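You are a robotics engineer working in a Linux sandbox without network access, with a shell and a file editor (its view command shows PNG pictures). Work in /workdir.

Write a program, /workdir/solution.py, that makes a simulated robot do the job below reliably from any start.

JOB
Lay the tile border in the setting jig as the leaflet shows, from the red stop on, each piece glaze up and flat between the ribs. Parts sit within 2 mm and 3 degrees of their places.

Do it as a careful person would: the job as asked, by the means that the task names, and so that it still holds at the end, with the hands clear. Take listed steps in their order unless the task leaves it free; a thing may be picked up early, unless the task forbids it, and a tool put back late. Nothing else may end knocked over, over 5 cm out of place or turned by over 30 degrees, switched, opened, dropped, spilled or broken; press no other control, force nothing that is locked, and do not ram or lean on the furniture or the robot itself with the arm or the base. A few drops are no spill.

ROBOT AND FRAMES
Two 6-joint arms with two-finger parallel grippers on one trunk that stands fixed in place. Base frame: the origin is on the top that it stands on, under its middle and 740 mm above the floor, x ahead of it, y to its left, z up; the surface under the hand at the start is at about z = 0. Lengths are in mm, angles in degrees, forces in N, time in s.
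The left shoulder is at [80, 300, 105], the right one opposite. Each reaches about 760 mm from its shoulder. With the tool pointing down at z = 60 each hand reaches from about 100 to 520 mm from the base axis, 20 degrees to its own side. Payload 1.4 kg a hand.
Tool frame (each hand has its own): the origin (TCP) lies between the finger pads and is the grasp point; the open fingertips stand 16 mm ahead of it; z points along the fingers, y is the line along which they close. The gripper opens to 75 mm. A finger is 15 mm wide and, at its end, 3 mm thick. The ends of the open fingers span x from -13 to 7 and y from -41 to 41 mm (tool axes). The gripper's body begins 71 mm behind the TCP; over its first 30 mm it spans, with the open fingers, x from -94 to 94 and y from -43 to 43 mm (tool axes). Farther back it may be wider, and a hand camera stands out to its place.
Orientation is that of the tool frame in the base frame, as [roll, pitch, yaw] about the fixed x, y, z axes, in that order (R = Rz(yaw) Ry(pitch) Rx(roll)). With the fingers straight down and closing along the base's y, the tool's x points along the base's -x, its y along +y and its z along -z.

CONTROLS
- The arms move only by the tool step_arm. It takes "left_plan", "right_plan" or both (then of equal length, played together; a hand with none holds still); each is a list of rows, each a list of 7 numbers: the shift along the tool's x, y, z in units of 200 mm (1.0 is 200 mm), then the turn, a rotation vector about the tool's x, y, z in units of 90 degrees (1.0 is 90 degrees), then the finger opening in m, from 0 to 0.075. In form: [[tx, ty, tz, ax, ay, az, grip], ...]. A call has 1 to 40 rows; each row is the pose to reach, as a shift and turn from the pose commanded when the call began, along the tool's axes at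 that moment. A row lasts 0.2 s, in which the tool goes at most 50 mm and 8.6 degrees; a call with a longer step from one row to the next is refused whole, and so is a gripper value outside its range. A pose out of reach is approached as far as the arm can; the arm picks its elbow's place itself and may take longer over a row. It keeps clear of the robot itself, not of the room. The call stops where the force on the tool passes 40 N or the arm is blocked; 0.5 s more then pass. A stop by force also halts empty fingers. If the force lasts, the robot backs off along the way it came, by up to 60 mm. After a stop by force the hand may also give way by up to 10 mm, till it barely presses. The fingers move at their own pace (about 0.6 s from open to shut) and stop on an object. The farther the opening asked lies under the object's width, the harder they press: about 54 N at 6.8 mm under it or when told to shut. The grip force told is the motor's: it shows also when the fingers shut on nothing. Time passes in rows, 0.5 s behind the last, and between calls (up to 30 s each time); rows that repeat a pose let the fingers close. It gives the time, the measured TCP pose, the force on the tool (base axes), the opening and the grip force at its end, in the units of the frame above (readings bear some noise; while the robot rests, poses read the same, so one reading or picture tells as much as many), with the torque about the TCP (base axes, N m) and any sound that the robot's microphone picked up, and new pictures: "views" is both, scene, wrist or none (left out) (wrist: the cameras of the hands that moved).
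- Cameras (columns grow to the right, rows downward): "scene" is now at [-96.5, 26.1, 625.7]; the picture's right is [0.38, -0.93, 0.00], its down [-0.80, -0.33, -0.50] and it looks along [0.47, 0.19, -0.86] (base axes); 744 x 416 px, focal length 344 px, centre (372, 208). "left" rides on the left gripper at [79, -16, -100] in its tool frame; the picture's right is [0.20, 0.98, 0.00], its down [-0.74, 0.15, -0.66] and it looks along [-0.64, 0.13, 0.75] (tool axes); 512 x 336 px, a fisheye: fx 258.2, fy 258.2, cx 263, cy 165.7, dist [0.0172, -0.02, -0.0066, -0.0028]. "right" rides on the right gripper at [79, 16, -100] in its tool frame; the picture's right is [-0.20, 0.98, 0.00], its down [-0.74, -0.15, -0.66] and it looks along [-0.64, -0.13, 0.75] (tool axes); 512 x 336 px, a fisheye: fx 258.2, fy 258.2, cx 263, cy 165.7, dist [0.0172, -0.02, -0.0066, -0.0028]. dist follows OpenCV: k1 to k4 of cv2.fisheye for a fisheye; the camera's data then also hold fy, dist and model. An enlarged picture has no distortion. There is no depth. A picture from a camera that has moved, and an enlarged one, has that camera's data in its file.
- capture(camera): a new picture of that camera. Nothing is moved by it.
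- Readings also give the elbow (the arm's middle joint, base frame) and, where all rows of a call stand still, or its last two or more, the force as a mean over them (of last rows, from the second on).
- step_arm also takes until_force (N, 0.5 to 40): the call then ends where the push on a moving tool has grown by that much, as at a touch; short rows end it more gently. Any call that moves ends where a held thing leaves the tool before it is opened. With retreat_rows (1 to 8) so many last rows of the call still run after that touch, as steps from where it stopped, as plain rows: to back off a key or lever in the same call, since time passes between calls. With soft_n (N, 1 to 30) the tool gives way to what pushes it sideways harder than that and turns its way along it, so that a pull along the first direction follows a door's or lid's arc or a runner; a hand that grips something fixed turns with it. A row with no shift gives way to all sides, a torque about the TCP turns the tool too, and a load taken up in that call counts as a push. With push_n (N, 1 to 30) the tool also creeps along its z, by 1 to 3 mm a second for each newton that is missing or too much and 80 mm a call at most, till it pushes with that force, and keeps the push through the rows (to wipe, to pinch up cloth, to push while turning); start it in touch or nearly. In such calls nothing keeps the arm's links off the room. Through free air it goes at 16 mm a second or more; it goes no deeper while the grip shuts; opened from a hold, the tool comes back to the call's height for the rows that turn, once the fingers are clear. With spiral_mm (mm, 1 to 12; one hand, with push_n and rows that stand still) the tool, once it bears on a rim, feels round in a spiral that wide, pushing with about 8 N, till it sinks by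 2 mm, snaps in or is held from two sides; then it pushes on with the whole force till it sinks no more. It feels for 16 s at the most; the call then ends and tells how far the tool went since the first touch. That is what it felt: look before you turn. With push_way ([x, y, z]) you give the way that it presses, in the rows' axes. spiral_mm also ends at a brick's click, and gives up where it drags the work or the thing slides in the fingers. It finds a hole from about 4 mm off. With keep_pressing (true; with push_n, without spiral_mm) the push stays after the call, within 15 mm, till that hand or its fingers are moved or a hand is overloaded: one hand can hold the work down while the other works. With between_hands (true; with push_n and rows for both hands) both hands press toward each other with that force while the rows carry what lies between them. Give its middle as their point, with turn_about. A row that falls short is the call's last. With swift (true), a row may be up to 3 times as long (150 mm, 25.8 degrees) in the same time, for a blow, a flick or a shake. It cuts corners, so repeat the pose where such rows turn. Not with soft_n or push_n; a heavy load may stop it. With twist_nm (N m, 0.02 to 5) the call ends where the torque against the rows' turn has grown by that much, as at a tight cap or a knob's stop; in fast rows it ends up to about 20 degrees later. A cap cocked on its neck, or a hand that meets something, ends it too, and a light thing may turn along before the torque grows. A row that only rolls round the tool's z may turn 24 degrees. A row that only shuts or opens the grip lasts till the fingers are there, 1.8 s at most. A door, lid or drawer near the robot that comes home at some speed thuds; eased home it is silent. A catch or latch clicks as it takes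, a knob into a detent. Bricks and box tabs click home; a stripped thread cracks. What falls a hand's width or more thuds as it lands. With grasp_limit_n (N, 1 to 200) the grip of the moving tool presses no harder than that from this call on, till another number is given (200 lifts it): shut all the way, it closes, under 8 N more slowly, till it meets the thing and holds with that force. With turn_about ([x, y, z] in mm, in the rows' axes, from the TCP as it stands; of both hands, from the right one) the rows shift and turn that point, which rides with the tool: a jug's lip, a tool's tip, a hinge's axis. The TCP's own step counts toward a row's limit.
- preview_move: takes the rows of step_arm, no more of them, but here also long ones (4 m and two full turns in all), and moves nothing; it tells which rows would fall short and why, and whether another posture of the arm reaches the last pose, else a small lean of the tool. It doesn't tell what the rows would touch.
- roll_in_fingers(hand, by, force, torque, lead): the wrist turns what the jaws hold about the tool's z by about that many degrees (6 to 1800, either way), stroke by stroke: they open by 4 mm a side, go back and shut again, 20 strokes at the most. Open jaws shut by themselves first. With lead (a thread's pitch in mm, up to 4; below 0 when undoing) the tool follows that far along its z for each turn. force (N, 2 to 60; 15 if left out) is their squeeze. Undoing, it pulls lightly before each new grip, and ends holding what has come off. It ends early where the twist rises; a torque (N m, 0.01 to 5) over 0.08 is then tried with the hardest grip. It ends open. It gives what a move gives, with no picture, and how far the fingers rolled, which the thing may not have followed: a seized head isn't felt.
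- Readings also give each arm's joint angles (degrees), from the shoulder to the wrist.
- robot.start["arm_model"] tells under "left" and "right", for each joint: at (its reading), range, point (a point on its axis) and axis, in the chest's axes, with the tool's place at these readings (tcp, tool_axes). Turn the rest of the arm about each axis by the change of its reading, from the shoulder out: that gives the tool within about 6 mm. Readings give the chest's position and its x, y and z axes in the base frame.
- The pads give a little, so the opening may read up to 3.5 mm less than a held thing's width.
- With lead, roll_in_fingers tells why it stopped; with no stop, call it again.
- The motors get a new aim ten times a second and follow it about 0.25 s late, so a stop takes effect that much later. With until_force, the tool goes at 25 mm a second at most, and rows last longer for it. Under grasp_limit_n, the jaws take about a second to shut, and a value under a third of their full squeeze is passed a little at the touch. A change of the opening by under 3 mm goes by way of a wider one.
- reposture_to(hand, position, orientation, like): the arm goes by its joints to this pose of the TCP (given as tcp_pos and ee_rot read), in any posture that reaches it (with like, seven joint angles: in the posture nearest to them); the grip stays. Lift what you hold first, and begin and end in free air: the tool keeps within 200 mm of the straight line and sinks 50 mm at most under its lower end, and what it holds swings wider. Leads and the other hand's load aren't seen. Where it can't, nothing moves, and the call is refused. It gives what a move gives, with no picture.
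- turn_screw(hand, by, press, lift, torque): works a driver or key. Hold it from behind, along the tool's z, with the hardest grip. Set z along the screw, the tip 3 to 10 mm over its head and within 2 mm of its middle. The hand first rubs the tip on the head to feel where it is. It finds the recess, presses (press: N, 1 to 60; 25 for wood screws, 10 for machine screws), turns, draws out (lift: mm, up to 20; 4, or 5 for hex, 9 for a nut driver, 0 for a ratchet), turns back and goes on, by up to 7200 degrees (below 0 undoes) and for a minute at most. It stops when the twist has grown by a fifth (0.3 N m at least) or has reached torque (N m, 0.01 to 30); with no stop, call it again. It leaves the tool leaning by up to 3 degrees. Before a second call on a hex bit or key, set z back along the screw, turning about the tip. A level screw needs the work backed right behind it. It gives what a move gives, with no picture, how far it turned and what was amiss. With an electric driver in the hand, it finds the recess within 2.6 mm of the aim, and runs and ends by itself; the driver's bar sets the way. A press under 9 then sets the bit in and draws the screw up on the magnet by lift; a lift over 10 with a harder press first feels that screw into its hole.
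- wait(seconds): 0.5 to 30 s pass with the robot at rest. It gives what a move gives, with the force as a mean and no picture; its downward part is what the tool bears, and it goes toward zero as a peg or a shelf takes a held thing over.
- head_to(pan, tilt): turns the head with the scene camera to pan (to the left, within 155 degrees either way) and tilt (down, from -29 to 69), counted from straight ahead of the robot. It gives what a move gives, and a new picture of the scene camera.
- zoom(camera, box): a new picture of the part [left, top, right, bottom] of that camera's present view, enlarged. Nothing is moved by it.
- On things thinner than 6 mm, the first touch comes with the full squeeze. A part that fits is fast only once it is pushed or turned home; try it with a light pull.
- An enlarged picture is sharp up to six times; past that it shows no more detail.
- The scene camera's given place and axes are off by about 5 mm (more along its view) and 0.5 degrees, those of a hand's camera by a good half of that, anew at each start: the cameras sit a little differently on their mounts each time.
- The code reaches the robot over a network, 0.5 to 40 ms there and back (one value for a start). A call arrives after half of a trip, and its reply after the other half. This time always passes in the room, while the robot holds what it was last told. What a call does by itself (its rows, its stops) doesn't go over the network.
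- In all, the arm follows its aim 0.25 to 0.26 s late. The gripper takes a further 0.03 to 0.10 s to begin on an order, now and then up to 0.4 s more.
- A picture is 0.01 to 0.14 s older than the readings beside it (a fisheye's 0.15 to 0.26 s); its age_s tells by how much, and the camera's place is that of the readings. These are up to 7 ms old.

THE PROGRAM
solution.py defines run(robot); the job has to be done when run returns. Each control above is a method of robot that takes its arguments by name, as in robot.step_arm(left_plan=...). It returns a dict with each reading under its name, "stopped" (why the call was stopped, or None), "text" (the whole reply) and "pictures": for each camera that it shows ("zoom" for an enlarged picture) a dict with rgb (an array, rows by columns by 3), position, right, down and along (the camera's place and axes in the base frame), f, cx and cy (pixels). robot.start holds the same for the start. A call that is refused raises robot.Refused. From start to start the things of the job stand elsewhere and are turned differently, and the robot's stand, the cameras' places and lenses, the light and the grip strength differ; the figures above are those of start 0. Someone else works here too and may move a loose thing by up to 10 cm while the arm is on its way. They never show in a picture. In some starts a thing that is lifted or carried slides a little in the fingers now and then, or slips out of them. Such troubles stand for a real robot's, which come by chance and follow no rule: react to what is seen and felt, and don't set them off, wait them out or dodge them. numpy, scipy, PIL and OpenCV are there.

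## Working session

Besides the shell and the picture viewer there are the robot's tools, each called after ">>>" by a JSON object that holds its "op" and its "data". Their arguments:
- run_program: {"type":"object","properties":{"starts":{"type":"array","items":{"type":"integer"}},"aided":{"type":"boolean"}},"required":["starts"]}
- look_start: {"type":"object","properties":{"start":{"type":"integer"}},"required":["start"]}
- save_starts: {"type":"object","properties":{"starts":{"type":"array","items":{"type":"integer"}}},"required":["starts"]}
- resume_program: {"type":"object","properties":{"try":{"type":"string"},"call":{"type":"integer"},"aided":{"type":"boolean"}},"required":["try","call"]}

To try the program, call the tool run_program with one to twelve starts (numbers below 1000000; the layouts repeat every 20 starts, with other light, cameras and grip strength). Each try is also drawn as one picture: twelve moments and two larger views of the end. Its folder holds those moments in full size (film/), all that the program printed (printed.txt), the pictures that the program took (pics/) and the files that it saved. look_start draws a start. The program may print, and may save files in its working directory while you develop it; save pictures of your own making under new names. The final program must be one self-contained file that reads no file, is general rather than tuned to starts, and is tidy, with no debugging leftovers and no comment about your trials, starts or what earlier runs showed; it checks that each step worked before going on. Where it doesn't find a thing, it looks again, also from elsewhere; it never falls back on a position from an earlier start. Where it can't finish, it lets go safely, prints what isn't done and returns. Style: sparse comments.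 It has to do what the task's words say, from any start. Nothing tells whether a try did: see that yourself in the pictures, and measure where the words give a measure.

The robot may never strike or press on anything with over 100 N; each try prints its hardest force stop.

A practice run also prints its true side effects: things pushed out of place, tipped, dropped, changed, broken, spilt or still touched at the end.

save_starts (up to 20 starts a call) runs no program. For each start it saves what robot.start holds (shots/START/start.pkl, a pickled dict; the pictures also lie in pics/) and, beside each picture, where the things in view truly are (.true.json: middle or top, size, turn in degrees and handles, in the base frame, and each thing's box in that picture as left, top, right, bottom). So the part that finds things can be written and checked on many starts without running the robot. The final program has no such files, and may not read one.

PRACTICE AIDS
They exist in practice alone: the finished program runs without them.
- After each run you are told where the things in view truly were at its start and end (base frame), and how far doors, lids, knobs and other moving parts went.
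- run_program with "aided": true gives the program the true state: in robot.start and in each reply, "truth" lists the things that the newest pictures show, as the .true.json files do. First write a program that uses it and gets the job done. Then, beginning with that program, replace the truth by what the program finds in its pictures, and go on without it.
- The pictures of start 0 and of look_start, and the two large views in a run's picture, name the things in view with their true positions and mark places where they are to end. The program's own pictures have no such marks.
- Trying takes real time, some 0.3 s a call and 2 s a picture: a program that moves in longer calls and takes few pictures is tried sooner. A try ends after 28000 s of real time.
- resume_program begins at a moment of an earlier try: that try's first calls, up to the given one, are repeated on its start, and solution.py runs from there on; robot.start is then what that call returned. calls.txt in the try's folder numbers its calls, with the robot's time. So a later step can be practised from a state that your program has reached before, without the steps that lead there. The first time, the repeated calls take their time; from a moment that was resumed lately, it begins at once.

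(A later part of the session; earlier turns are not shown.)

View /workdir/v/scenes2.png

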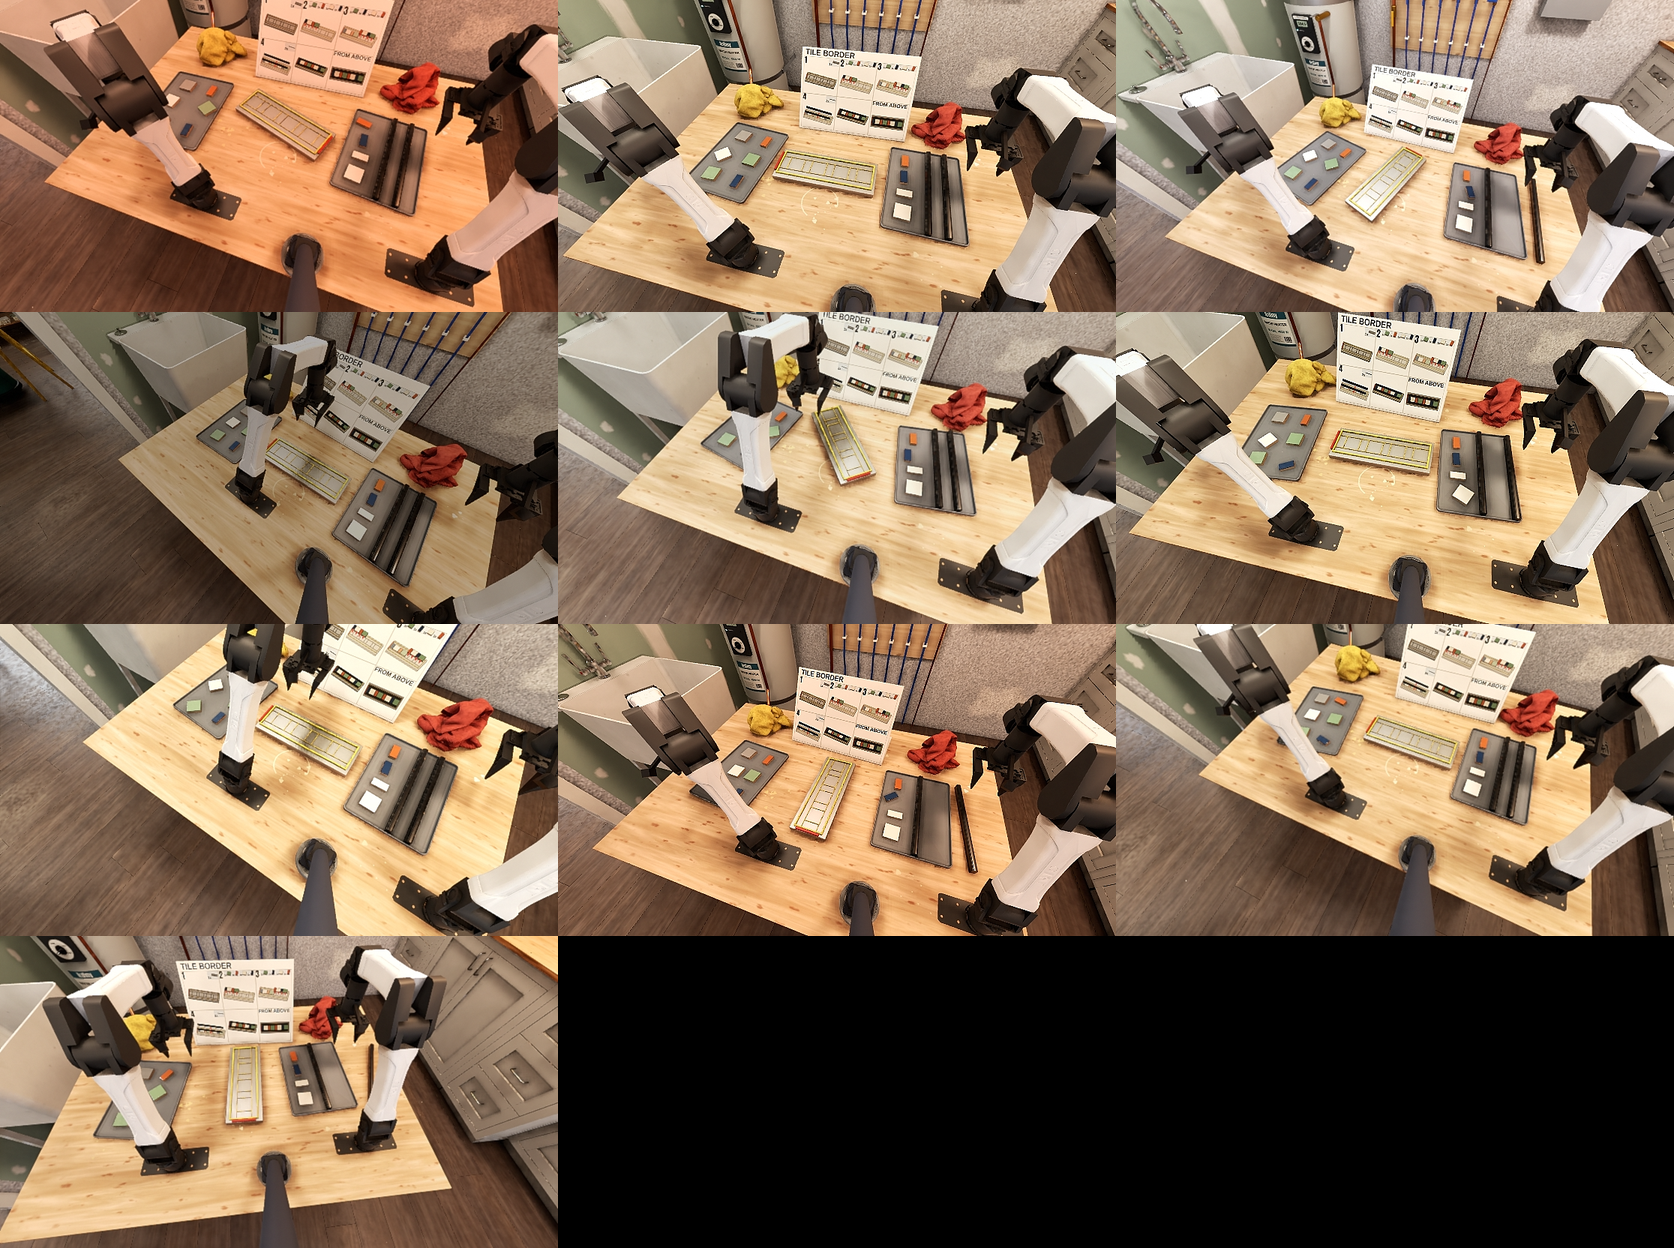

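>>> {"op": "look_start", "data": {"start": 8}}

```text
t: 0.0
left_tcp_pos: [188.4, 627.6, 113.9]
left_ee_rot: [179.3, 0.2, -179.9]
left_ft_force: [0.6, -0.4, -0.7]
left_torque: [0.04, 0.01, 0.0]
left_opening: 75.1
left_finger_force: 0.1
left_joint angles: [-62.2, 21.2, 0.0, 81.8, 76.3, 90.2, -62.1]
left_elbow: [113.7, 401.7, 353.1]
right_tcp_pos: [397.7, -296.9, 121.4]
right_ee_rot: [179.8, -1.6, -179.9]
right_ft_force: [-0.5, 0.2, 0.0]
right_torque: [0.01, 0.02, -0.01]
right_opening: 74.8
right_finger_force: 0.0
right_joint angles: [0.4, 26.3, 0.0, 73.2, 82.1, 89.8, 0.3]
right_elbow: [197.5, -300.7, 344.1]
chest position: [-0.1, 0.0, 105.0]
chest axes: [[1.0, 0.0, 0.0], [0.0, 1.0, 0.0], [0.0, 0.0, 1.0]]
head pan, tilt: [9.5, 48.3]
pictures: runs/002_start8/pics/000_scene.png, runs/002_start8/pics/000_right.png, runs/002_start8/pics/000_left.png
```

```bash
cd /workdir; cat > solution.py <<'E'
import numpy as np, pickle
def run(robot):
    print([m for m in dir(robot) if not m.startswith('_')])
    print(robot.start.get('truth'))
    for b in ([295,55,480,195],[298,58,386,130],[355,62,420,130],[405,68,478,136],[298,125,365,185],[350,128,415,188],[398,132,465,192],[255,200,420,275],[410,195,560,340],[120,165,275,290]):
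        z=robot.zoom(camera='scene',box=b); print(z['text']); print({k:(v.shape if k=='rgb' else v) for k,v in z['pictures']['zoom'].items()})
E
```

```text
(no output)
```

>>> {"op": "run_program", "data": {"starts": [8], "aided": true}}

```text
start 8: the program ran to its end; ended at 1 s after 10 calls; force stops 0; side effects: none; picture: runs/003_start8/film.png
truly, at the start (base frame, mm): setting jig middle [381.0, 171.0, 16.0], turned 105.0 degrees; blue narrow tile middle [281.0, 472.0, 10.0], turned -86.0 degrees; white square tile middle [371.0, 562.0, 10.0], turned 21.0 degrees; orange narrow tile middle [497.0, -82.0, 10.0], turned -91.0 degrees; green square tile middle [279.0, 572.0, 10.0], turned -84.0 degrees; orange narrow tile middle [471.0, 475.0, 10.0], turned -91.0 degrees; white square tile middle [278.0, -89.0, 10.0], turned -91.0 degrees; blue narrow tile middle [394.0, -79.0, 10.0], turned 18.0 degrees; green square tile middle [376.0, 478.0, 10.0], turned -90.0 degrees; black pencil liner middle [380.0, -160.0, 15.0], turned 2.0 degrees; black pencil liner middle [382.0, -214.0, 15.0], turned 2.0 degrees; grey trim tray middle [380.0, -148.0, 7.0], turned -88.0 degrees; grey tile tray middle [375.0, 528.0, 7.0], turned -89.0 degrees; white narrow tile middle [344.0, -89.0, 10.0], turned 2.0 degrees; red t-shirt middle [670.0, -231.0, 34.0]; grey square tile middle [469.0, 575.0, 10.0], turned -92.0 degrees
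truly, at the end (base frame, mm): setting jig middle [381.0, 171.0, 16.0], turned 105.0 degrees; blue narrow tile middle [281.0, 472.0, 10.0], turned -86.0 degrees; white square tile middle [371.0, 562.0, 10.0], turned 21.0 degrees; orange narrow tile middle [497.0, -82.0, 10.0], turned -91.0 degrees; green square tile middle [279.0, 572.0, 10.0], turned -84.0 degrees; orange narrow tile middle [471.0, 475.0, 10.0], turned -91.0 degrees; white square tile middle [278.0, -89.0, 10.0], turned -91.0 degrees; blue narrow tile middle [394.0, -79.0, 10.0], turned 18.0 degrees; green square tile middle [376.0, 478.0, 10.0], turned -90.0 degrees; black pencil liner middle [380.0, -160.0, 15.0], turned 2.0 degrees; black pencil liner middle [382.0, -214.0, 15.0], turned 2.0 degrees; grey trim tray middle [380.0, -148.0, 7.0], turned -88.0 degrees; grey tile tray middle [375.0, 528.0, 7.0], turned -89.0 degrees; white narrow tile middle [344.0, -89.0, 10.0], turned 2.0 degrees; red t-shirt middle [670.0, -231.0, 34.0]; grey square tile middle [469.0, 575.0, 10.0], turned -92.0 degrees
 0.6561,  0.1099, -0.7466]), 'f': 1930.9, 'cx': 545.3, 'cy': 866.7, 'age_s': 0.051, 'rgb': (416, 744, 3)}
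6.12 times; it has an f, cx and cy of its own
{'position': array([-80.2,  13.3, 640.8]), 'right': array([ 0.1653, -0.9862,  0.    ]), 'down': array([-0.7364, -0.1234, -0.6652]), 'along': array([ 0.6561,  0.1099, -0.7466]), 'f': 2044.4, 'cx': 277.2, 'cy': 893.2, 'age_s': 0.044, 'rgb': (416, 744, 3)}
6.12 times; it has an f, cx and cy of its own
{'position': array([-80.2,  13.3, 640.8]), 'right': array([ 0.1653, -0.9862,  0.    ]), 'down': array([-0.7364, -0.1234, -0.6652]), 'along': array([ 0.6561,  0.1099, -0.7466]), 'f': 2044.4, 'cx': -53.2, 'cy': 856.5, 'age_s': 0.027, 'rgb': (416, 744, 3)}
6.93 times; it has an f, cx and cy of its own
{'position': array([-80.2,  13.3, 640.8]), 'right': array([ 0.1653, -0.9862,  0.    ]), 'down': array([-0.7364, -0.1234, -0.6652]), 'along': array([ 0.6561,  0.1099, -0.7466]), 'f': 2317.0, 'cx': 652.8, 'cy': 575.5, 'age_s': 0.034, 'rgb': (416, 744, 3)}
6.93 times; it has an f, cx and cy of its own
{'position': array([-80.2,  13.3, 640.8]), 'right': array([ 0.1653, -0.9862,  0.    ]), 'down': array([-0.7364, -0.1234, -0.6652]), 'along': array([ 0.6561,  0.1099, -0.7466]), 'f': 2317.0, 'cx': 299.2, 'cy': 554.7, 'age_s': 0.037, 'rgb': (416, 744, 3)}
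6.93 times; it has an f, cx and cy of its own
{'position': array([-80.2,  13.3, 640.8]), 'right': array([ 0.1653, -0.9862,  0.    ]), 'down': array([-0.7364, -0.1234, -0.6652]), 'along': array([ 0.6561,  0.1099, -0.7466]), 'f': 2317.0, 'cx': -40.5, 'cy': 526.9, 'age_s': 0.03, 'rgb': (416, 744, 3)}
4.51 times; it has an f, cx and cy of its own
{'position': array([-80.2,  13.3, 640.8]), 'right': array([ 0.1653, -0.9862,  0.    ]), 'down': array([-0.7364, -0.1234, -0.6652]), 'along': array([ 0.6561,  0.1099, -0.7466]), 'f': 1506.9, 'cx': 527.6, 'cy': 75.0, 'age_s': 0.047, 'rgb': (416, 744, 3)}
2.87 times; it has an f, cx and cy of its own
{'position': array([-80.2,  13.3, 640.8]), 'right': array([ 0.1653, -0.9862,  0.    ]), 'down': array([-0.7364, -0.1234, -0.6652]), 'along': array([ 0.6561,  0.1099, -0.7466]), 'f': 958.8, 'cx': 47.8, 'cy': 37.3, 'age_s': 0.04, 'rgb': (416, 744, 3)}
3.33 times; it has an f, cx and cy of its own
{'position': array([-80.2,  13.3, 640.8]), 'right': array([ 0.1653, -0.9862,  0.    ]), 'down': array([-0.7364, -0.1234, -0.6652]), 'along': array([ 0.6561,  0.1099, -0.7466]), 'f': 1112.2, 'cx': 952.7, 'cy': 143.1, 'age_s': 0.023, 'rgb': (416, 744, 3)}
```

View /workdir/runs/002_start8/pics/000_scene.png

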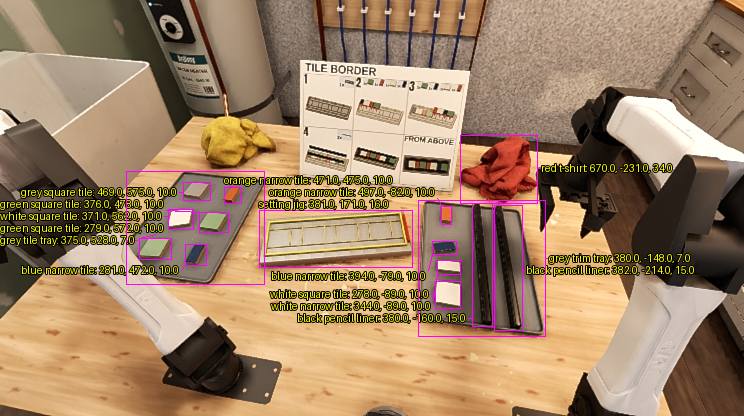

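```bash
cd /workdir; ls runs/003_start8 runs/003_start8/pics; head -c 700 runs/003_start8/printed.txt; python3 -c "
from PIL import Image
import glob
f=sorted(glob.glob('runs/003_start8/pics/*zoom*.png'));print(f)
W=Image.new('RGB',(744*2,416*3))
for k,x in enumerate(f[1:7]): W.paste(Image.open(x),((k%2)*744,(k//2)*416))
W.save('v/a.png')
W=Image.new('RGB',(744*2,416*2))
for k,x in enumerate([f[0]]+f[7:]): W.paste(Image.open(x),((k%2)*744,(k//2)*416))
W.save('v/b.png')
"
```

```text
runs/003_start8:
calls.txt
film
film.png
pics
printed.txt
solution.py

runs/003_start8/pics:
000_left.json
000_left.png
000_right.json
000_right.png
000_scene.json
000_scene.png
001_zoom.json
001_zoom.png
002_zoom.json
002_zoom.png
003_zoom.json
003_zoom.png
004_zoom.json
004_zoom.png
005_zoom.json
005_zoom.png
006_zoom.json
006_zoom.png
007_zoom.json
007_zoom.png
008_zoom.json
008_zoom.png
009_zoom.json
009_zoom.png
010_zoom.json
010_zoom.png
['Refused', 'start']
[{'name': 'setting jig', 'centre': [381.0, 171.0, 16.0], 'size': [336.0, 124.0, 31.0], 'yaw': 105.0, 'tilt': 0, 'foot_top_z': [0.0, 31.0]}, {'name': 'blue narrow tile', 'centre': [281.0, 472.0, 10.0], 'size': [23.0, 48.0, 12.0], 'yaw': -86.0, 'tilt': 0, 'foot_top_z': [4.0, 16.0]}, {'name': 'white square tile', 'centre': [371.0, 562.0, 10.0], 'size': [48.0, 48.0, 12.0], 'yaw': 21.0, 'tilt': 0, 'foot_top_z': [4.0, 16.0]}, {'name': 'orange narrow tile', 'centre': [497.0, -82.0, 10.0], 'size': [23.0, 48.0, 12.0], 'yaw': -91.0, 'tilt': 0, 'foot_top_z': [4.0, 16.0]}, {'name': 'green square tile', 'centre': [279.0, 572.0, 10.0], 'size': [48.0, 48.0, 12.0], 'yaw': -84.0, 'tilt':['runs/003_start8/pics/001_zoom.png', 'runs/003_start8/pics/002_zoom.png', 'runs/003_start8/pics/003_zoom.png', 'runs/003_start8/pics/004_zoom.png', 'runs/003_start8/pics/005_zoom.png',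 'runs/003_start8/pics/006_zoom.png', 'runs/003_start8/pics/007_zoom.png', 'runs/003_start8/pics/008_zoom.png', 'runs/003_start8/pics/009_zoom.png', 'runs/003_start8/pics/010_zoom.png']
```

View /workdir/v/a.png

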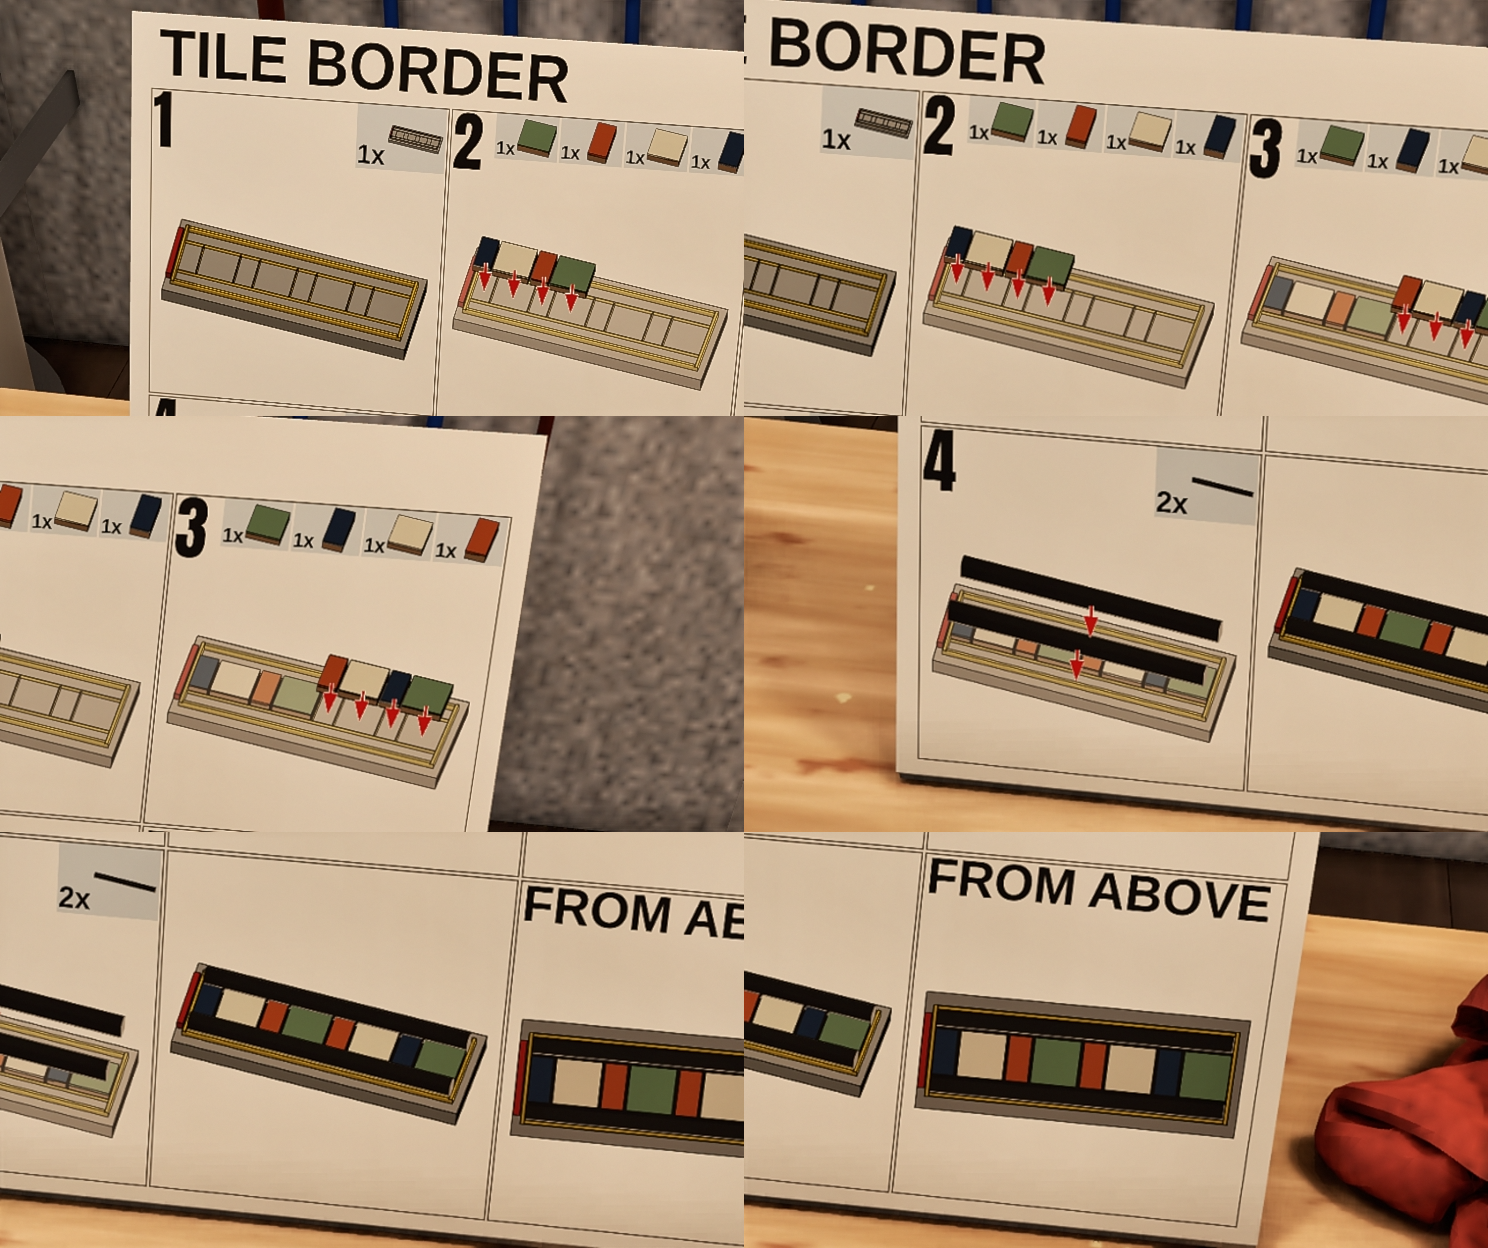

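View /workdir/v/b.png

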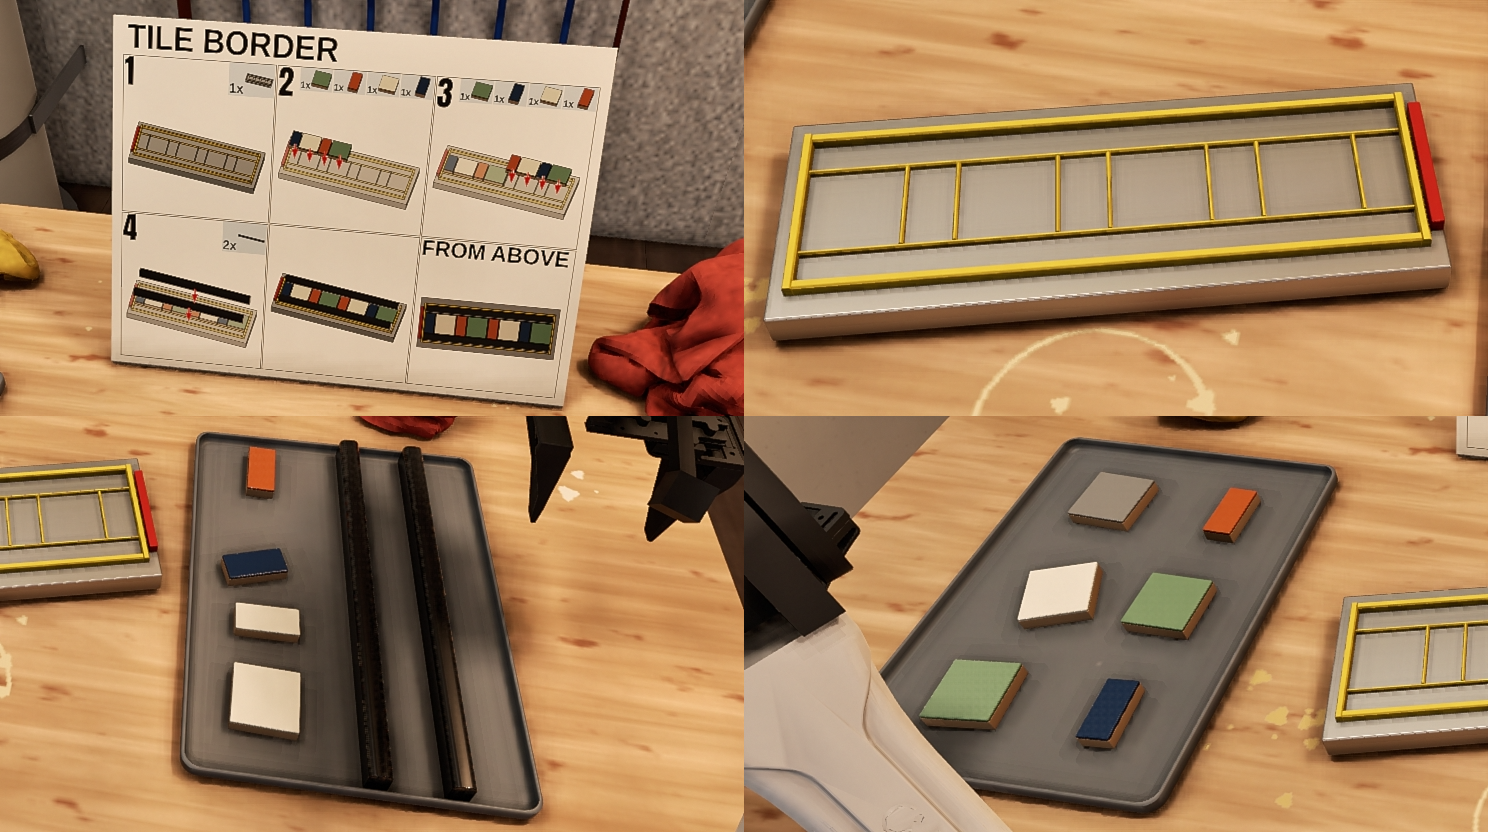

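```bash
cd /workdir; cat > kin0.py <<'E'
import numpy as np, pickle
from scipy.spatial.transform import Rotation as Ro
def zero_model(s,side):
    m=s['arm_model'][side]; idx=[0,1,3,4,5,6]
    P=np.array(m['point'])[idx]+s['chest position']; A=np.array(m['axis'])[idx]; A/=np.linalg.norm(A,axis=1)[:,None]
    at=np.array(m['at'])[idx]
    T=np.eye(4); T[:3,:3]=np.array(m['tool_axes']).T; T[:3,3]=np.array(m['tcp'])+s['chest position']
    ref=np.array([0,0,90,90,90,0.])
    M=np.eye(4); Pn=[];An=[]
    for p,a,d in zip(P,A,ref-at):
        Pn.append(M[:3,:3]@p+M[:3,3]);An.append(M[:3,:3]@a)
        R=Ro.from_rotvec(a*np.radians(d)).as_matrix(); S=np.eye(4);S[:3,:3]=R;S[:3,3]=p-R@p; M=M@S
    return np.array(Pn),np.array(An),M@T
np.set_printoptions(precision=3,suppress=True,linewidth=150)
for side in('left','right'):
    L=[zero_model(pickle.load(open(f'shots/{i}/start.pkl','rb')),side) for i in range(20)]
    for k in range(3):
        a=np.array([l[k] for l in L]); print(side,k);print(np.hstack([a.mean(0),a.std(0)]))
E
python3 kin0.py
```

```text
left 0
[[ 60.    300.01   64.095   0.084   0.089   0.097]
 [ 79.998 300.007 104.995   0.084   0.097   0.097]
 [ 79.993 299.992 369.028   0.081   0.097   0.101]
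 [324.975 299.98  429.023   0.091   0.101   0.114]
 [364.492 300.021 355.043   0.087   0.09    0.103]
 [324.986 300.011 319.741   0.086   0.09    0.1  ]]
left 1
[[ 0.  0. -1.  0.  0.  0.]
 [-0.  1.  0.  0.  0.  0.]
 [-0.  1. -0.  0.  0.  0.]
 [-0.  1.  0.  0.  0.  0.]
 [ 1.  0.  0.  0.  0.  0.]
 [ 0.  0.  1.  0.  0.  0.]]
left 2
[[ -1.     -0.     -0.    280.996   0.      0.      0.      0.1  ]
 [ -0.      1.     -0.    300.004   0.      0.      0.      0.095]
 [  0.      0.     -1.    188.728   0.      0.      0.      0.101]
 [  0.      0.      0.      1.      0.      0.      0.      0.   ]]
right 0
[[  60.    -299.99    64.095    0.084    0.089    0.097]
 [  80.    -299.968  104.995    0.084    0.096    0.097]
 [  79.979 -299.966  369.018    0.088    0.094    0.093]
 [ 324.984 -299.962  429.032    0.082    0.096    0.106]
 [ 364.479 -299.993  355.026    0.083    0.099    0.097]
 [ 324.995 -299.987  319.709    0.089    0.092    0.1  ]]
right 1
[[ 0.  0.  1.  0.  0.  0.]
 [-0.  1.  0.  0.  0.  0.]
 [-0.  1. -0.  0.  0.  0.]
 [-0.  1.  0.  0.  0.  0.]
 [-1. -0. -0.  0.  0.  0.]
 [ 0. -0. -1.  0.  0.  0.]]
right 2
[[  -1.      -0.       0.     280.997    0.       0.       0.       0.083]
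 [  -0.       1.      -0.    -299.986    0.       0.       0.       0.097]
 [  -0.      -0.      -1.     188.724    0.       0.       0.       0.101]
 [   0.       0.       0.       1.       0.       0.       0.       0.   ]]
```

```bash
cd /workdir; cat > kin.py <<'E'
import numpy as np
from scipy.spatial.transform import Rotation as Ro
def rx(a):
    c,s=np.cos(a),np.sin(a); return np.array([[1,0,0],[0,c,-s],[0,s,c]])
def ry(a):
    c,s=np.cos(a),np.sin(a); return np.array([[c,0,s],[0,1,0],[-s,0,c]])
def rz(a):
    c,s=np.cos(a),np.sin(a); return np.array([[c,-s,0],[s,c,0],[0,0,1]])
def pose(R=np.eye(3),p=(0,0,0)):
    T=np.eye(4);T[:3,:3]=R;T[:3,3]=p;return T
DOWN=np.diag([-1.,1,-1])
BASE={'left':np.array([60,300,105.]),'right':np.array([60,-300,105.])}
# own convention: q = (yaw, shoulder, elbow, wrist pitch, wrist yaw, roll), radians
def q_of(side,j):
    j=np.array(j,float)[[0,1,3,4,5,6]]-[0,0,90,90,90,0]
    return np.radians(j*([-1,1,1,1,1,1] if side=='left' else [1,1,1,1,-1,-1]))
def j_of(side,q):
    j=np.degrees(q)*([-1,1,1,1,1,1] if side=='left' else [1,1,1,1,-1,-1])+[0,0,90,90,90,0]
    return np.insert(j,2,0)
def limits(side):
    a=q_of(side,[-148,-88,0,2,-88,2,-118]);b=q_of(side,[173,118,0,175,88,178,118])
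    return np.minimum(a,b),np.maximum(a,b)
def chain(side,q):
    T=pose(rz(q[0]),BASE[side]); F=[T]
    for R,p in ((ry(q[1]),(20,0,0)),(ry(q[2]),(0,0,264)),(ry(q[3]),(245,0,60)),(rx(q[4]),(0,0,-74)),(rz(q[5]),(0,0,0)),(DOWN,(-44,0,-166.3))):
        T=T@pose(R,p);F.append(T)
    return F
def fk(side,q): return chain(side,q)[-1]
def ik(side,T):
    R=T[:3,:3]; W=T[:3,3]+R@[-44,0,-166.3]-BASE[side]
    q0=np.arctan2(W[1],W[0]); M=rz(-q0)@R@DOWN
    q4=np.arcsin(np.clip(-M[1,2],-1,1)); ph=np.arctan2(M[0,2],M[2,2]); q5=np.arctan2(M[1,0],M[1,1])
    x=np.hypot(W[0],W[1])-20+74*np.sin(ph); z=W[2]+74*np.cos(ph)
    L1,L2=264,np.hypot(245,60); d2=x*x+z*z
    c=(d2-L1**2-L2**2)/(2*L1*L2)
    if abs(c)>1: return None
    e=np.arccos(c); q1=np.arctan2(x,z)-np.arctan2(L2*np.sin(e),L1+L2*np.cos(e)); q2=e-np.arctan2(245,60)
    return np.array([q0,q1,q2,ph-q1-q2,q4,q5])
def margin(side,q):
    if q is None: return -99
    lo,hi=limits(side); return np.degrees(min((q-lo).min(),(hi-q).min()))
if __name__=='__main__':
    import pickle,json
    np.set_printoptions(precision=2,suppress=True,linewidth=170)
    s=pickle.load(open('shots/1/start.pkl','rb'))
    for side in BASE:
        q=q_of(side,s[side+'_joint angles']);T=fk(side,q);print(T[:3,3],s[side+'_tcp_pos'],Ro.from_matrix(T[:3,:3]).as_euler('xyz',degrees=True),s[side+'_ee_rot'],np.degrees(ik(side,T)-q))
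    # max/min radius with tool down
    for z in (15,40,80,120,160,200):
        for yaw in (0,90):
          for tilt in (0,15,30):
            ok=[r for r in range(50,800,5) if margin('left',ik('left',pose(rz(np.radians(yaw))@ry(-np.radians(tilt))@DOWN,(60+r,300,z))))>2]
            print(z,yaw,tilt,(min(ok),max(ok)) if ok else None,end=' | ')
        print()
    def best(side,p,yaws):
        for tilt in (0,5,10,15,20,25,30,35,40):
            for y in yaws:
                for sg in (1,-1):
                    if all(margin(side,ik(side,pose(rz(np.radians(y))@ry(-sg*np.radians(tilt))@DOWN,(p[0],p[1],p[2]+dz))))>3 for dz in (0,45)): return tilt
        return '-'
    for i in range(20):
        T={}
        for c in ('scene','left','right'):
            for t in json.load(open(f'shots/{i}/pics/000_{c}.true.json'))['things']: T[(t['name'],tuple(t['centre']))]=t
        out=[]
        for k,t in sorted(T.items()):
            n=t['name']
            if 'jig' in n:
                a=np.radians(t['yaw']);u=np.array([np.cos(a),np.sin(a),0])
                out.append('JIG '+' '.join(f"{best('left',t['centre']+u*d+[0,0,20],[t['yaw'],t['yaw']+180])}/{best('right',t['centre']+u*d+[0,0,20],[t['yaw'],t['yaw']+180])}" for d in (-142,-100,-62,-25,0,15,55,92,130)))
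            elif 'liner' in n or n.endswith('tile'):
                ys=[t['yaw']+k*(90 if 'square' in n else 180) for k in range(4)]
                out.append(n[0:2]+n.split()[1][0]+f" {best('left',np.array(t['centre'])+[0,0,12],ys)}/{best('right',np.array(t['centre'])+[0,0,12],ys)}")
        print(i,'; '.join(sorted(out)))
E
python3 kin.py
```

```text
[188.15 627.6  113.68] [187.7, 627.8, 114.1] [ 179.38    0.11 -179.8 ] [179.3, 0.1, -179.8] [-0. -0.  0. -0.  0.  0.]
[ 396.94 -296.76  122.05] [397.1, -297.1, 122.2] [179.81  -1.8  180.  ] [179.8, -1.7, 179.9] [ 0.  0. -0.  0.  0. -0.]
15 0 0 (50, 465) | 15 0 15 (50, 530) | 15 0 30 (60, 595) | 15 90 0 (50, 505) | 15 90 15 (50, 505) | 15 90 30 (110, 495) | 
40 0 0 (50, 450) | 40 0 15 (50, 520) | 40 0 30 (50, 590) | 40 90 0 (50, 490) | 40 90 15 (50, 490) | 40 90 30 (110, 480) | 
80 0 0 (50, 420) | 80 0 15 (50, 505) | 80 0 30 (50, 575) | 80 90 0 (55, 465) | 80 90 15 (75, 460) | 80 90 30 (110, 450) | 
120 0 0 (70, 380) | 120 0 15 (55, 480) | 120 0 30 (50, 555) | 120 90 0 (105, 420) | 120 90 15 (125, 415) | 120 90 30 (170, 395) | 
160 0 0 (150, 300) | 160 0 15 (90, 445) | 160 0 30 (65, 530) | 160 90 0 (190, 340) | 160 90 15 (215, 320) | 160 90 30 None | 
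200 0 0 None | 200 0 15 (145, 390) | 200 0 30 (90, 500) | 200 90 0 None | 200 90 15 None | 200 90 30 None | 
0 JIG 0/- 0/- 0/40 0/35 0/30 0/25 0/15 0/10 0/5; bln 0/-; bln 0/0; blp 0/0; blp 20/0; grs 0/-; grs 0/-; orn 0/-; orn 10/0; whn 0/0; whs 0/-; whs 0/0
1 JIG 0/0 0/0 0/0 0/15 0/20 0/25 0/30 5/35 10/-; bln 0/-; bln 15/0; blp -/0; blp 25/0; grs 0/-; grs 0/-; grs 5/-; orn 0/-; orn 30/0; whn 0/0; whs 0/-; whs 0/0
2 JIG 0/0 0/0 0/5 0/10 0/15 0/15 0/25 0/30 0/40; bln 0/-; bln 15/0; blp 15/0; blp 40/0; grs 0/-; grs 0/-; grs 5/-; orn 0/-; orn 25/0; whn 5/0; whs 0/-; whs 0/0
3 JIG 0/- 0/- 0/- 0/35 0/30 0/30 0/20 0/15 0/5; bln 0/-; bln 20/0; blp 35/0; blp 40/0; grs 0/-; grs 0/-; grs 15/-; orn 0/-; orn 35/0; whn 10/0; whs 0/-; whs 0/0
4 JIG 0/- 0/- 0/- 0/40 0/35 0/30 0/25 0/15 0/10; bln 0/-; bln 5/0; blp 25/0; blp 5/0; grs 0/-; grs 0/-; orn 0/-; orn 15/0; whn 0/0; whs 0/-; whs 0/0
5 JIG 0/0 0/10 0/15 0/25 0/30 0/30 0/40 0/- 0/-; bln 0/-; bln 5/0; blp -/0; blp 10/0; grs 0/-; grs 0/-; grs 5/-; orn 0/-; orn 15/0; whn 0/0; whs 0/-; whs 0/0
6 JIG -/5 -/0 -/0 -/0 -/0 -/0 -/0 -/0 35/0; bln -/0; bln 0/0; blp -/0; blp -/0; grs 0/0; grs 0/0; grs 0/35; orn -/0; orn 0/10; whn -/0; whs -/0; whs 0/20
7 JIG 0/- 0/- 0/- 0/40 0/35 0/30 0/25 0/15 0/10; bln 0/-; bln 5/0; blp -/0; blp 5/0; grs 0/-; grs 0/-; orn 0/-; orn 15/0; whn 0/0; whs 0/-; whs 0/0
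8 JIG 5/5 0/15 0/30 0/35 0/40 0/- 0/- 0/- 0/-; bln 0/-; bln 5/0; blp -/0; blp 25/0; grs 0/-; grs 0/-; grs 15/-; orn -/0; orn 0/-; whn 10/0; whs 0/-; whs 0/0
9 JIG 0/10 0/15 0/25 0/35 0/40 0/40 0/- 0/- 5/-; bln 0/-; bln 15/0; blp -/0; blp 25/0; grs 0/-; grs 0/-; grs 20/-; orn 0/-; orn 30/0; whn 5/0; whs 0/-; whs 0/0
10 JIG 0/5 0/10 0/20 0/30 0/35 0/35 0/- 0/- 0/-; bln 0/-; bln 20/0; blp -/0; blp 35/0; grs 0/-; grs 0/-; grs 5/-; orn 0/-; orn 30/5; whn 10/0; whs 0/-; whs 0/0
11 JIG 0/- 0/- 0/- 0/35 0/30 0/30 0/20 0/15 0/5; bln 0/-; bln 25/0; blp -/0; blp -/0; grs 0/-; grs 0/-; grs 5/-; orn 0/-; orn 40/0; whn 15/0; whs 0/-; whs 5/0
12 JIG 10/- 5/- 0/- 0/- 0/- 0/- 0/- 0/- 0/-; bln 0/-; bln 20/0; blp -/0; blp 25/0; grs 0/-; grs 0/-; grs 5/-; orn 0/-; orn 35/0; whn 15/0; whs 0/-; whs 0/0
13 JIG 0/- 0/- 0/40 0/35 0/30 0/25 0/15 0/10 0/5; bln 0/-; bln 0/0; blp 0/0; blp 15/0; grs 0/-; grs 0/-; orn 0/-; orn 10/0; whn 0/0; whs 0/-; whs 0/0
14 JIG 0/5 0/10 0/20 0/25 0/35 0/35 0/- 0/- 0/-; bln 0/-; bln 15/0; blp -/0; blp 30/0; grs 0/-; grs 0/-; grs 5/-; orn 0/-; orn 30/0; whn 0/0; whs 0/-; whs 0/0
15 JIG 0/- 0/- 0/- 0/35 0/30 0/30 0/20 0/15 0/5; bln 0/-; bln 15/0; blp -/0; blp 25/0; grs 0/-; grs 0/-; grs 10/-; orn 0/-; orn 30/0; whn 0/0; whs 0/-; whs 5/0
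16 JIG 0/- 0/- 0/- 0/40 0/35 0/30 0/25 0/15 0/10; bln 0/-; bln 5/0; blp 10/0; blp 20/0; grs 0/-; grs 0/-; orn 0/-; orn 15/0; whn 0/0; whs 0/-; whs 0/0
17 JIG 0/- 0/40 0/30 0/30 0/30 0/35 0/40 0/- 0/-; bln 0/-; bln 0/0; blp -/0; blp 10/0; grs 0/-; grs 0/-; grs 0/-; orn 0/-; orn 15/0; whn 0/0; whs 0/-; whs 0/0
18 JIG 0/- 0/- 0/- 0/35 0/30 0/30 0/20 0/15 0/5; bln 0/-; bln 20/0; blp -/0; blp 40/0; grs 0/-; grs 0/-; grs 5/-; orn 0/-; orn 35/0; whn 10/0; whs 0/-; whs 0/0
19 JIG 0/0 0/0 0/0 0/5 0/10 0/10 0/20 0/25 5/35; bln 0/-; bln 20/0; blp -/0; blp 40/0; grs 0/-; grs 0/-; grs 0/-; orn 0/-; orn 30/0; whn 0/0; whs 0/-; whs 0/0
```

```bash
cd /workdir; sed -n '1,/^if __name__/p' kin.py | head -n -1 > klib.py; cat > exp1.py <<'E'
import pickle
LOG=[]
class Arm:
    def __init__(s,robot,side): s.robot=robot;s.side=side;s.grip=75
    def rec(s,r,tag):
        s.r=r; s.q=q_of(s.side,r[s.side+'_joint angles'])
        s.T=pose(Ro.from_euler('xyz',r[s.side+'_ee_rot'],degrees=True).as_matrix(),r[s.side+'_tcp_pos'])
        LOG.append(dict(tag=tag,side=s.side,cmd=s.cmd.copy(),q=s.q,T=s.T,r={k:v for k,v in r.items()}))
    def repost(s,T):
        r=s.robot.reposture_to(hand=s.side,position=list(T[:3,3]),orientation=list(Ro.from_matrix(T[:3,:3]).as_euler('xyz',degrees=True)))
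        s.cmd=T.copy(); s.rec(r,'repost'); print(r['text'])
    def go(s,T,tag='',hold=0,n=None,**kw):
        D=np.linalg.inv(s.cmd)@T; rv=Ro.from_matrix(D[:3,:3]).as_rotvec(degrees=True)
        n=n or int(max(np.linalg.norm(D[:3,3])/30,np.linalg.norm(rv)/7))+1
        rows=[[*(D[:3,3]*k/n/200),*(rv*k/n/90),s.grip/1000] for k in list(range(1,n+1))+[n]*hold]
        r=s.robot.step_arm(**{s.side+'_plan':[[float(x) for x in w] for w in rows]},**kw)
        s.cmd=T.copy(); s.rec(r,tag)
        if r['stopped']: print(tag,r['text'])
        return r
def run(robot):
    a=Arm(robot,'left')
    T0=pose(DOWN,(330,300,100))
    a.repost(T0)
    for k in range(2): a.rec(robot.wait(seconds=2),'wait')
    for ax in range(3):
        for d in list(range(1,9))+list(range(7,-9,-1))+list(range(-7,1)):
            T=T0.copy();T[ax,3]+=d*1.5; a.go(T,f'ax{ax}')
    for k in range(2): a.rec(robot.wait(seconds=5),'wait')
    pickle.dump(LOG,open('exp1.pkl','wb'))
E
cat klib.py exp1.py > solution.py
```

```text
(no output)
```

>>> {"op": "run_program", "data": {"starts": [0], "aided": true}}

```text
start 0: the program ran to its end; ended at 87 s after 101 calls; force stops 0; side effects: none; picture: runs/004_start0/film.png
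truly, at the start (base frame, mm): setting jig middle [270.0, 210.0, 16.0], turned -90.0 degrees; blue narrow tile middle [176.0, 543.0, 10.0], turned 31.0 degrees; white square tile middle [271.0, 617.0, 10.0], turned -117.0 degrees; orange narrow tile middle [371.0, -56.0, 10.0], turned -89.0 degrees; green square tile middle [179.0, 635.0, 10.0], turned 26.0 degrees; orange narrow tile middle [366.0, 526.0, 10.0], turned -92.0 degrees; white square tile middle [171.0, -54.0, 10.0], turned -94.0 degrees; blue narrow tile middle [301.0, -54.0, 10.0], turned -87.0 degrees; green square tile middle [271.0, 531.0, 10.0], turned -91.0 degrees; black pencil liner middle [269.0, -131.0, 15.0], turned -1.0 degrees; black pencil liner middle [268.0, -185.0, 15.0], turned -1.0 degrees; tile border leaflet middle [590.0, 255.0, 133.0], turned -91.0 degrees; red t-shirt middle [570.0, -181.0, 34.0]; grey trim tray middle [270.0, -119.0, 7.0], turned -91.0 degrees; white narrow tile middle [237.0, -58.0, 10.0], turned -1.0 degrees; grey tile tray middle [271.0, 581.0, 7.0], turned -90.0 degrees
truly, at the end (base frame, mm): setting jig middle [270.0, 210.0, 16.0], turned -90.0 degrees; blue narrow tile middle [176.0, 543.0, 10.0], turned 31.0 degrees; white square tile middle [271.0, 617.0, 10.0], turned -117.0 degrees; orange narrow tile middle [371.0, -56.0, 10.0], turned -89.0 degrees; green square tile middle [179.0, 635.0, 10.0], turned 26.0 degrees; orange narrow tile middle [366.0, 526.0, 10.0], turned -92.0 degrees; white square tile middle [171.0, -54.0, 10.0], turned -94.0 degrees; blue narrow tile middle [301.0, -54.0, 10.0], turned -87.0 degrees; green square tile middle [271.0, 531.0, 10.0], turned -91.0 degrees; black pencil liner middle [269.0, -131.0, 15.0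], turned -1.0 degrees; black pencil liner middle [268.0, -185.0, 15.0], turned -1.0 degrees; red t-shirt middle [570.0, -181.0, 34.0]; grey trim tray middle [270.0, -119.0, 7.0], turned -91.0 degrees; tile border leaflet middle [590.0, 255.0, 133.0], turned -91.0 degrees; grey tile tray middle [271.0, 581.0, 7.0], turned -90.0 degrees; white narrow tile middle [237.0, -58.0, 10.0], turned -1.0 degrees
t: 1.1
left_tcp_pos: [331.4, 298.8, 100.2]
left_ee_rot: [-179.9, 0.1, -179.9]
left_ft_force: [1.9, -0.6, 0.8]
left_torque: [0.0, 0.02, 0.01]
left_opening: 75.0
left_finger_force: 0.1
left_joint angles: [0.2, 9.6, 0.0, 99.8, 70.5, 90.0, 0.2]
left_elbow: [124.4, 298.6, 365.3]
right_tcp_pos: [398.5, -296.9, 119.9]
right_ee_rot: [179.8, -1.6, -180.0]
right_ft_force: [-0.2, 0.5, 0.0]
right_torque: [0.03, -0.02, 0.02]
right_opening: 75.0
right_finger_force: 0.0
right_joint angles: [0.4, 26.4, 0.0, 73.4, 81.8, 89.8, 0.4]
right_elbow: [198.0, -296.5, 342.7]
chest position: [-0.1, -0.1, 105.2]
chest axes: [[1.0, 0.0, 0.0], [0.0, 1.0, 0.0], [0.0, 0.0, 1.0]]
head pan, tilt: [22.3, 59.8]
```

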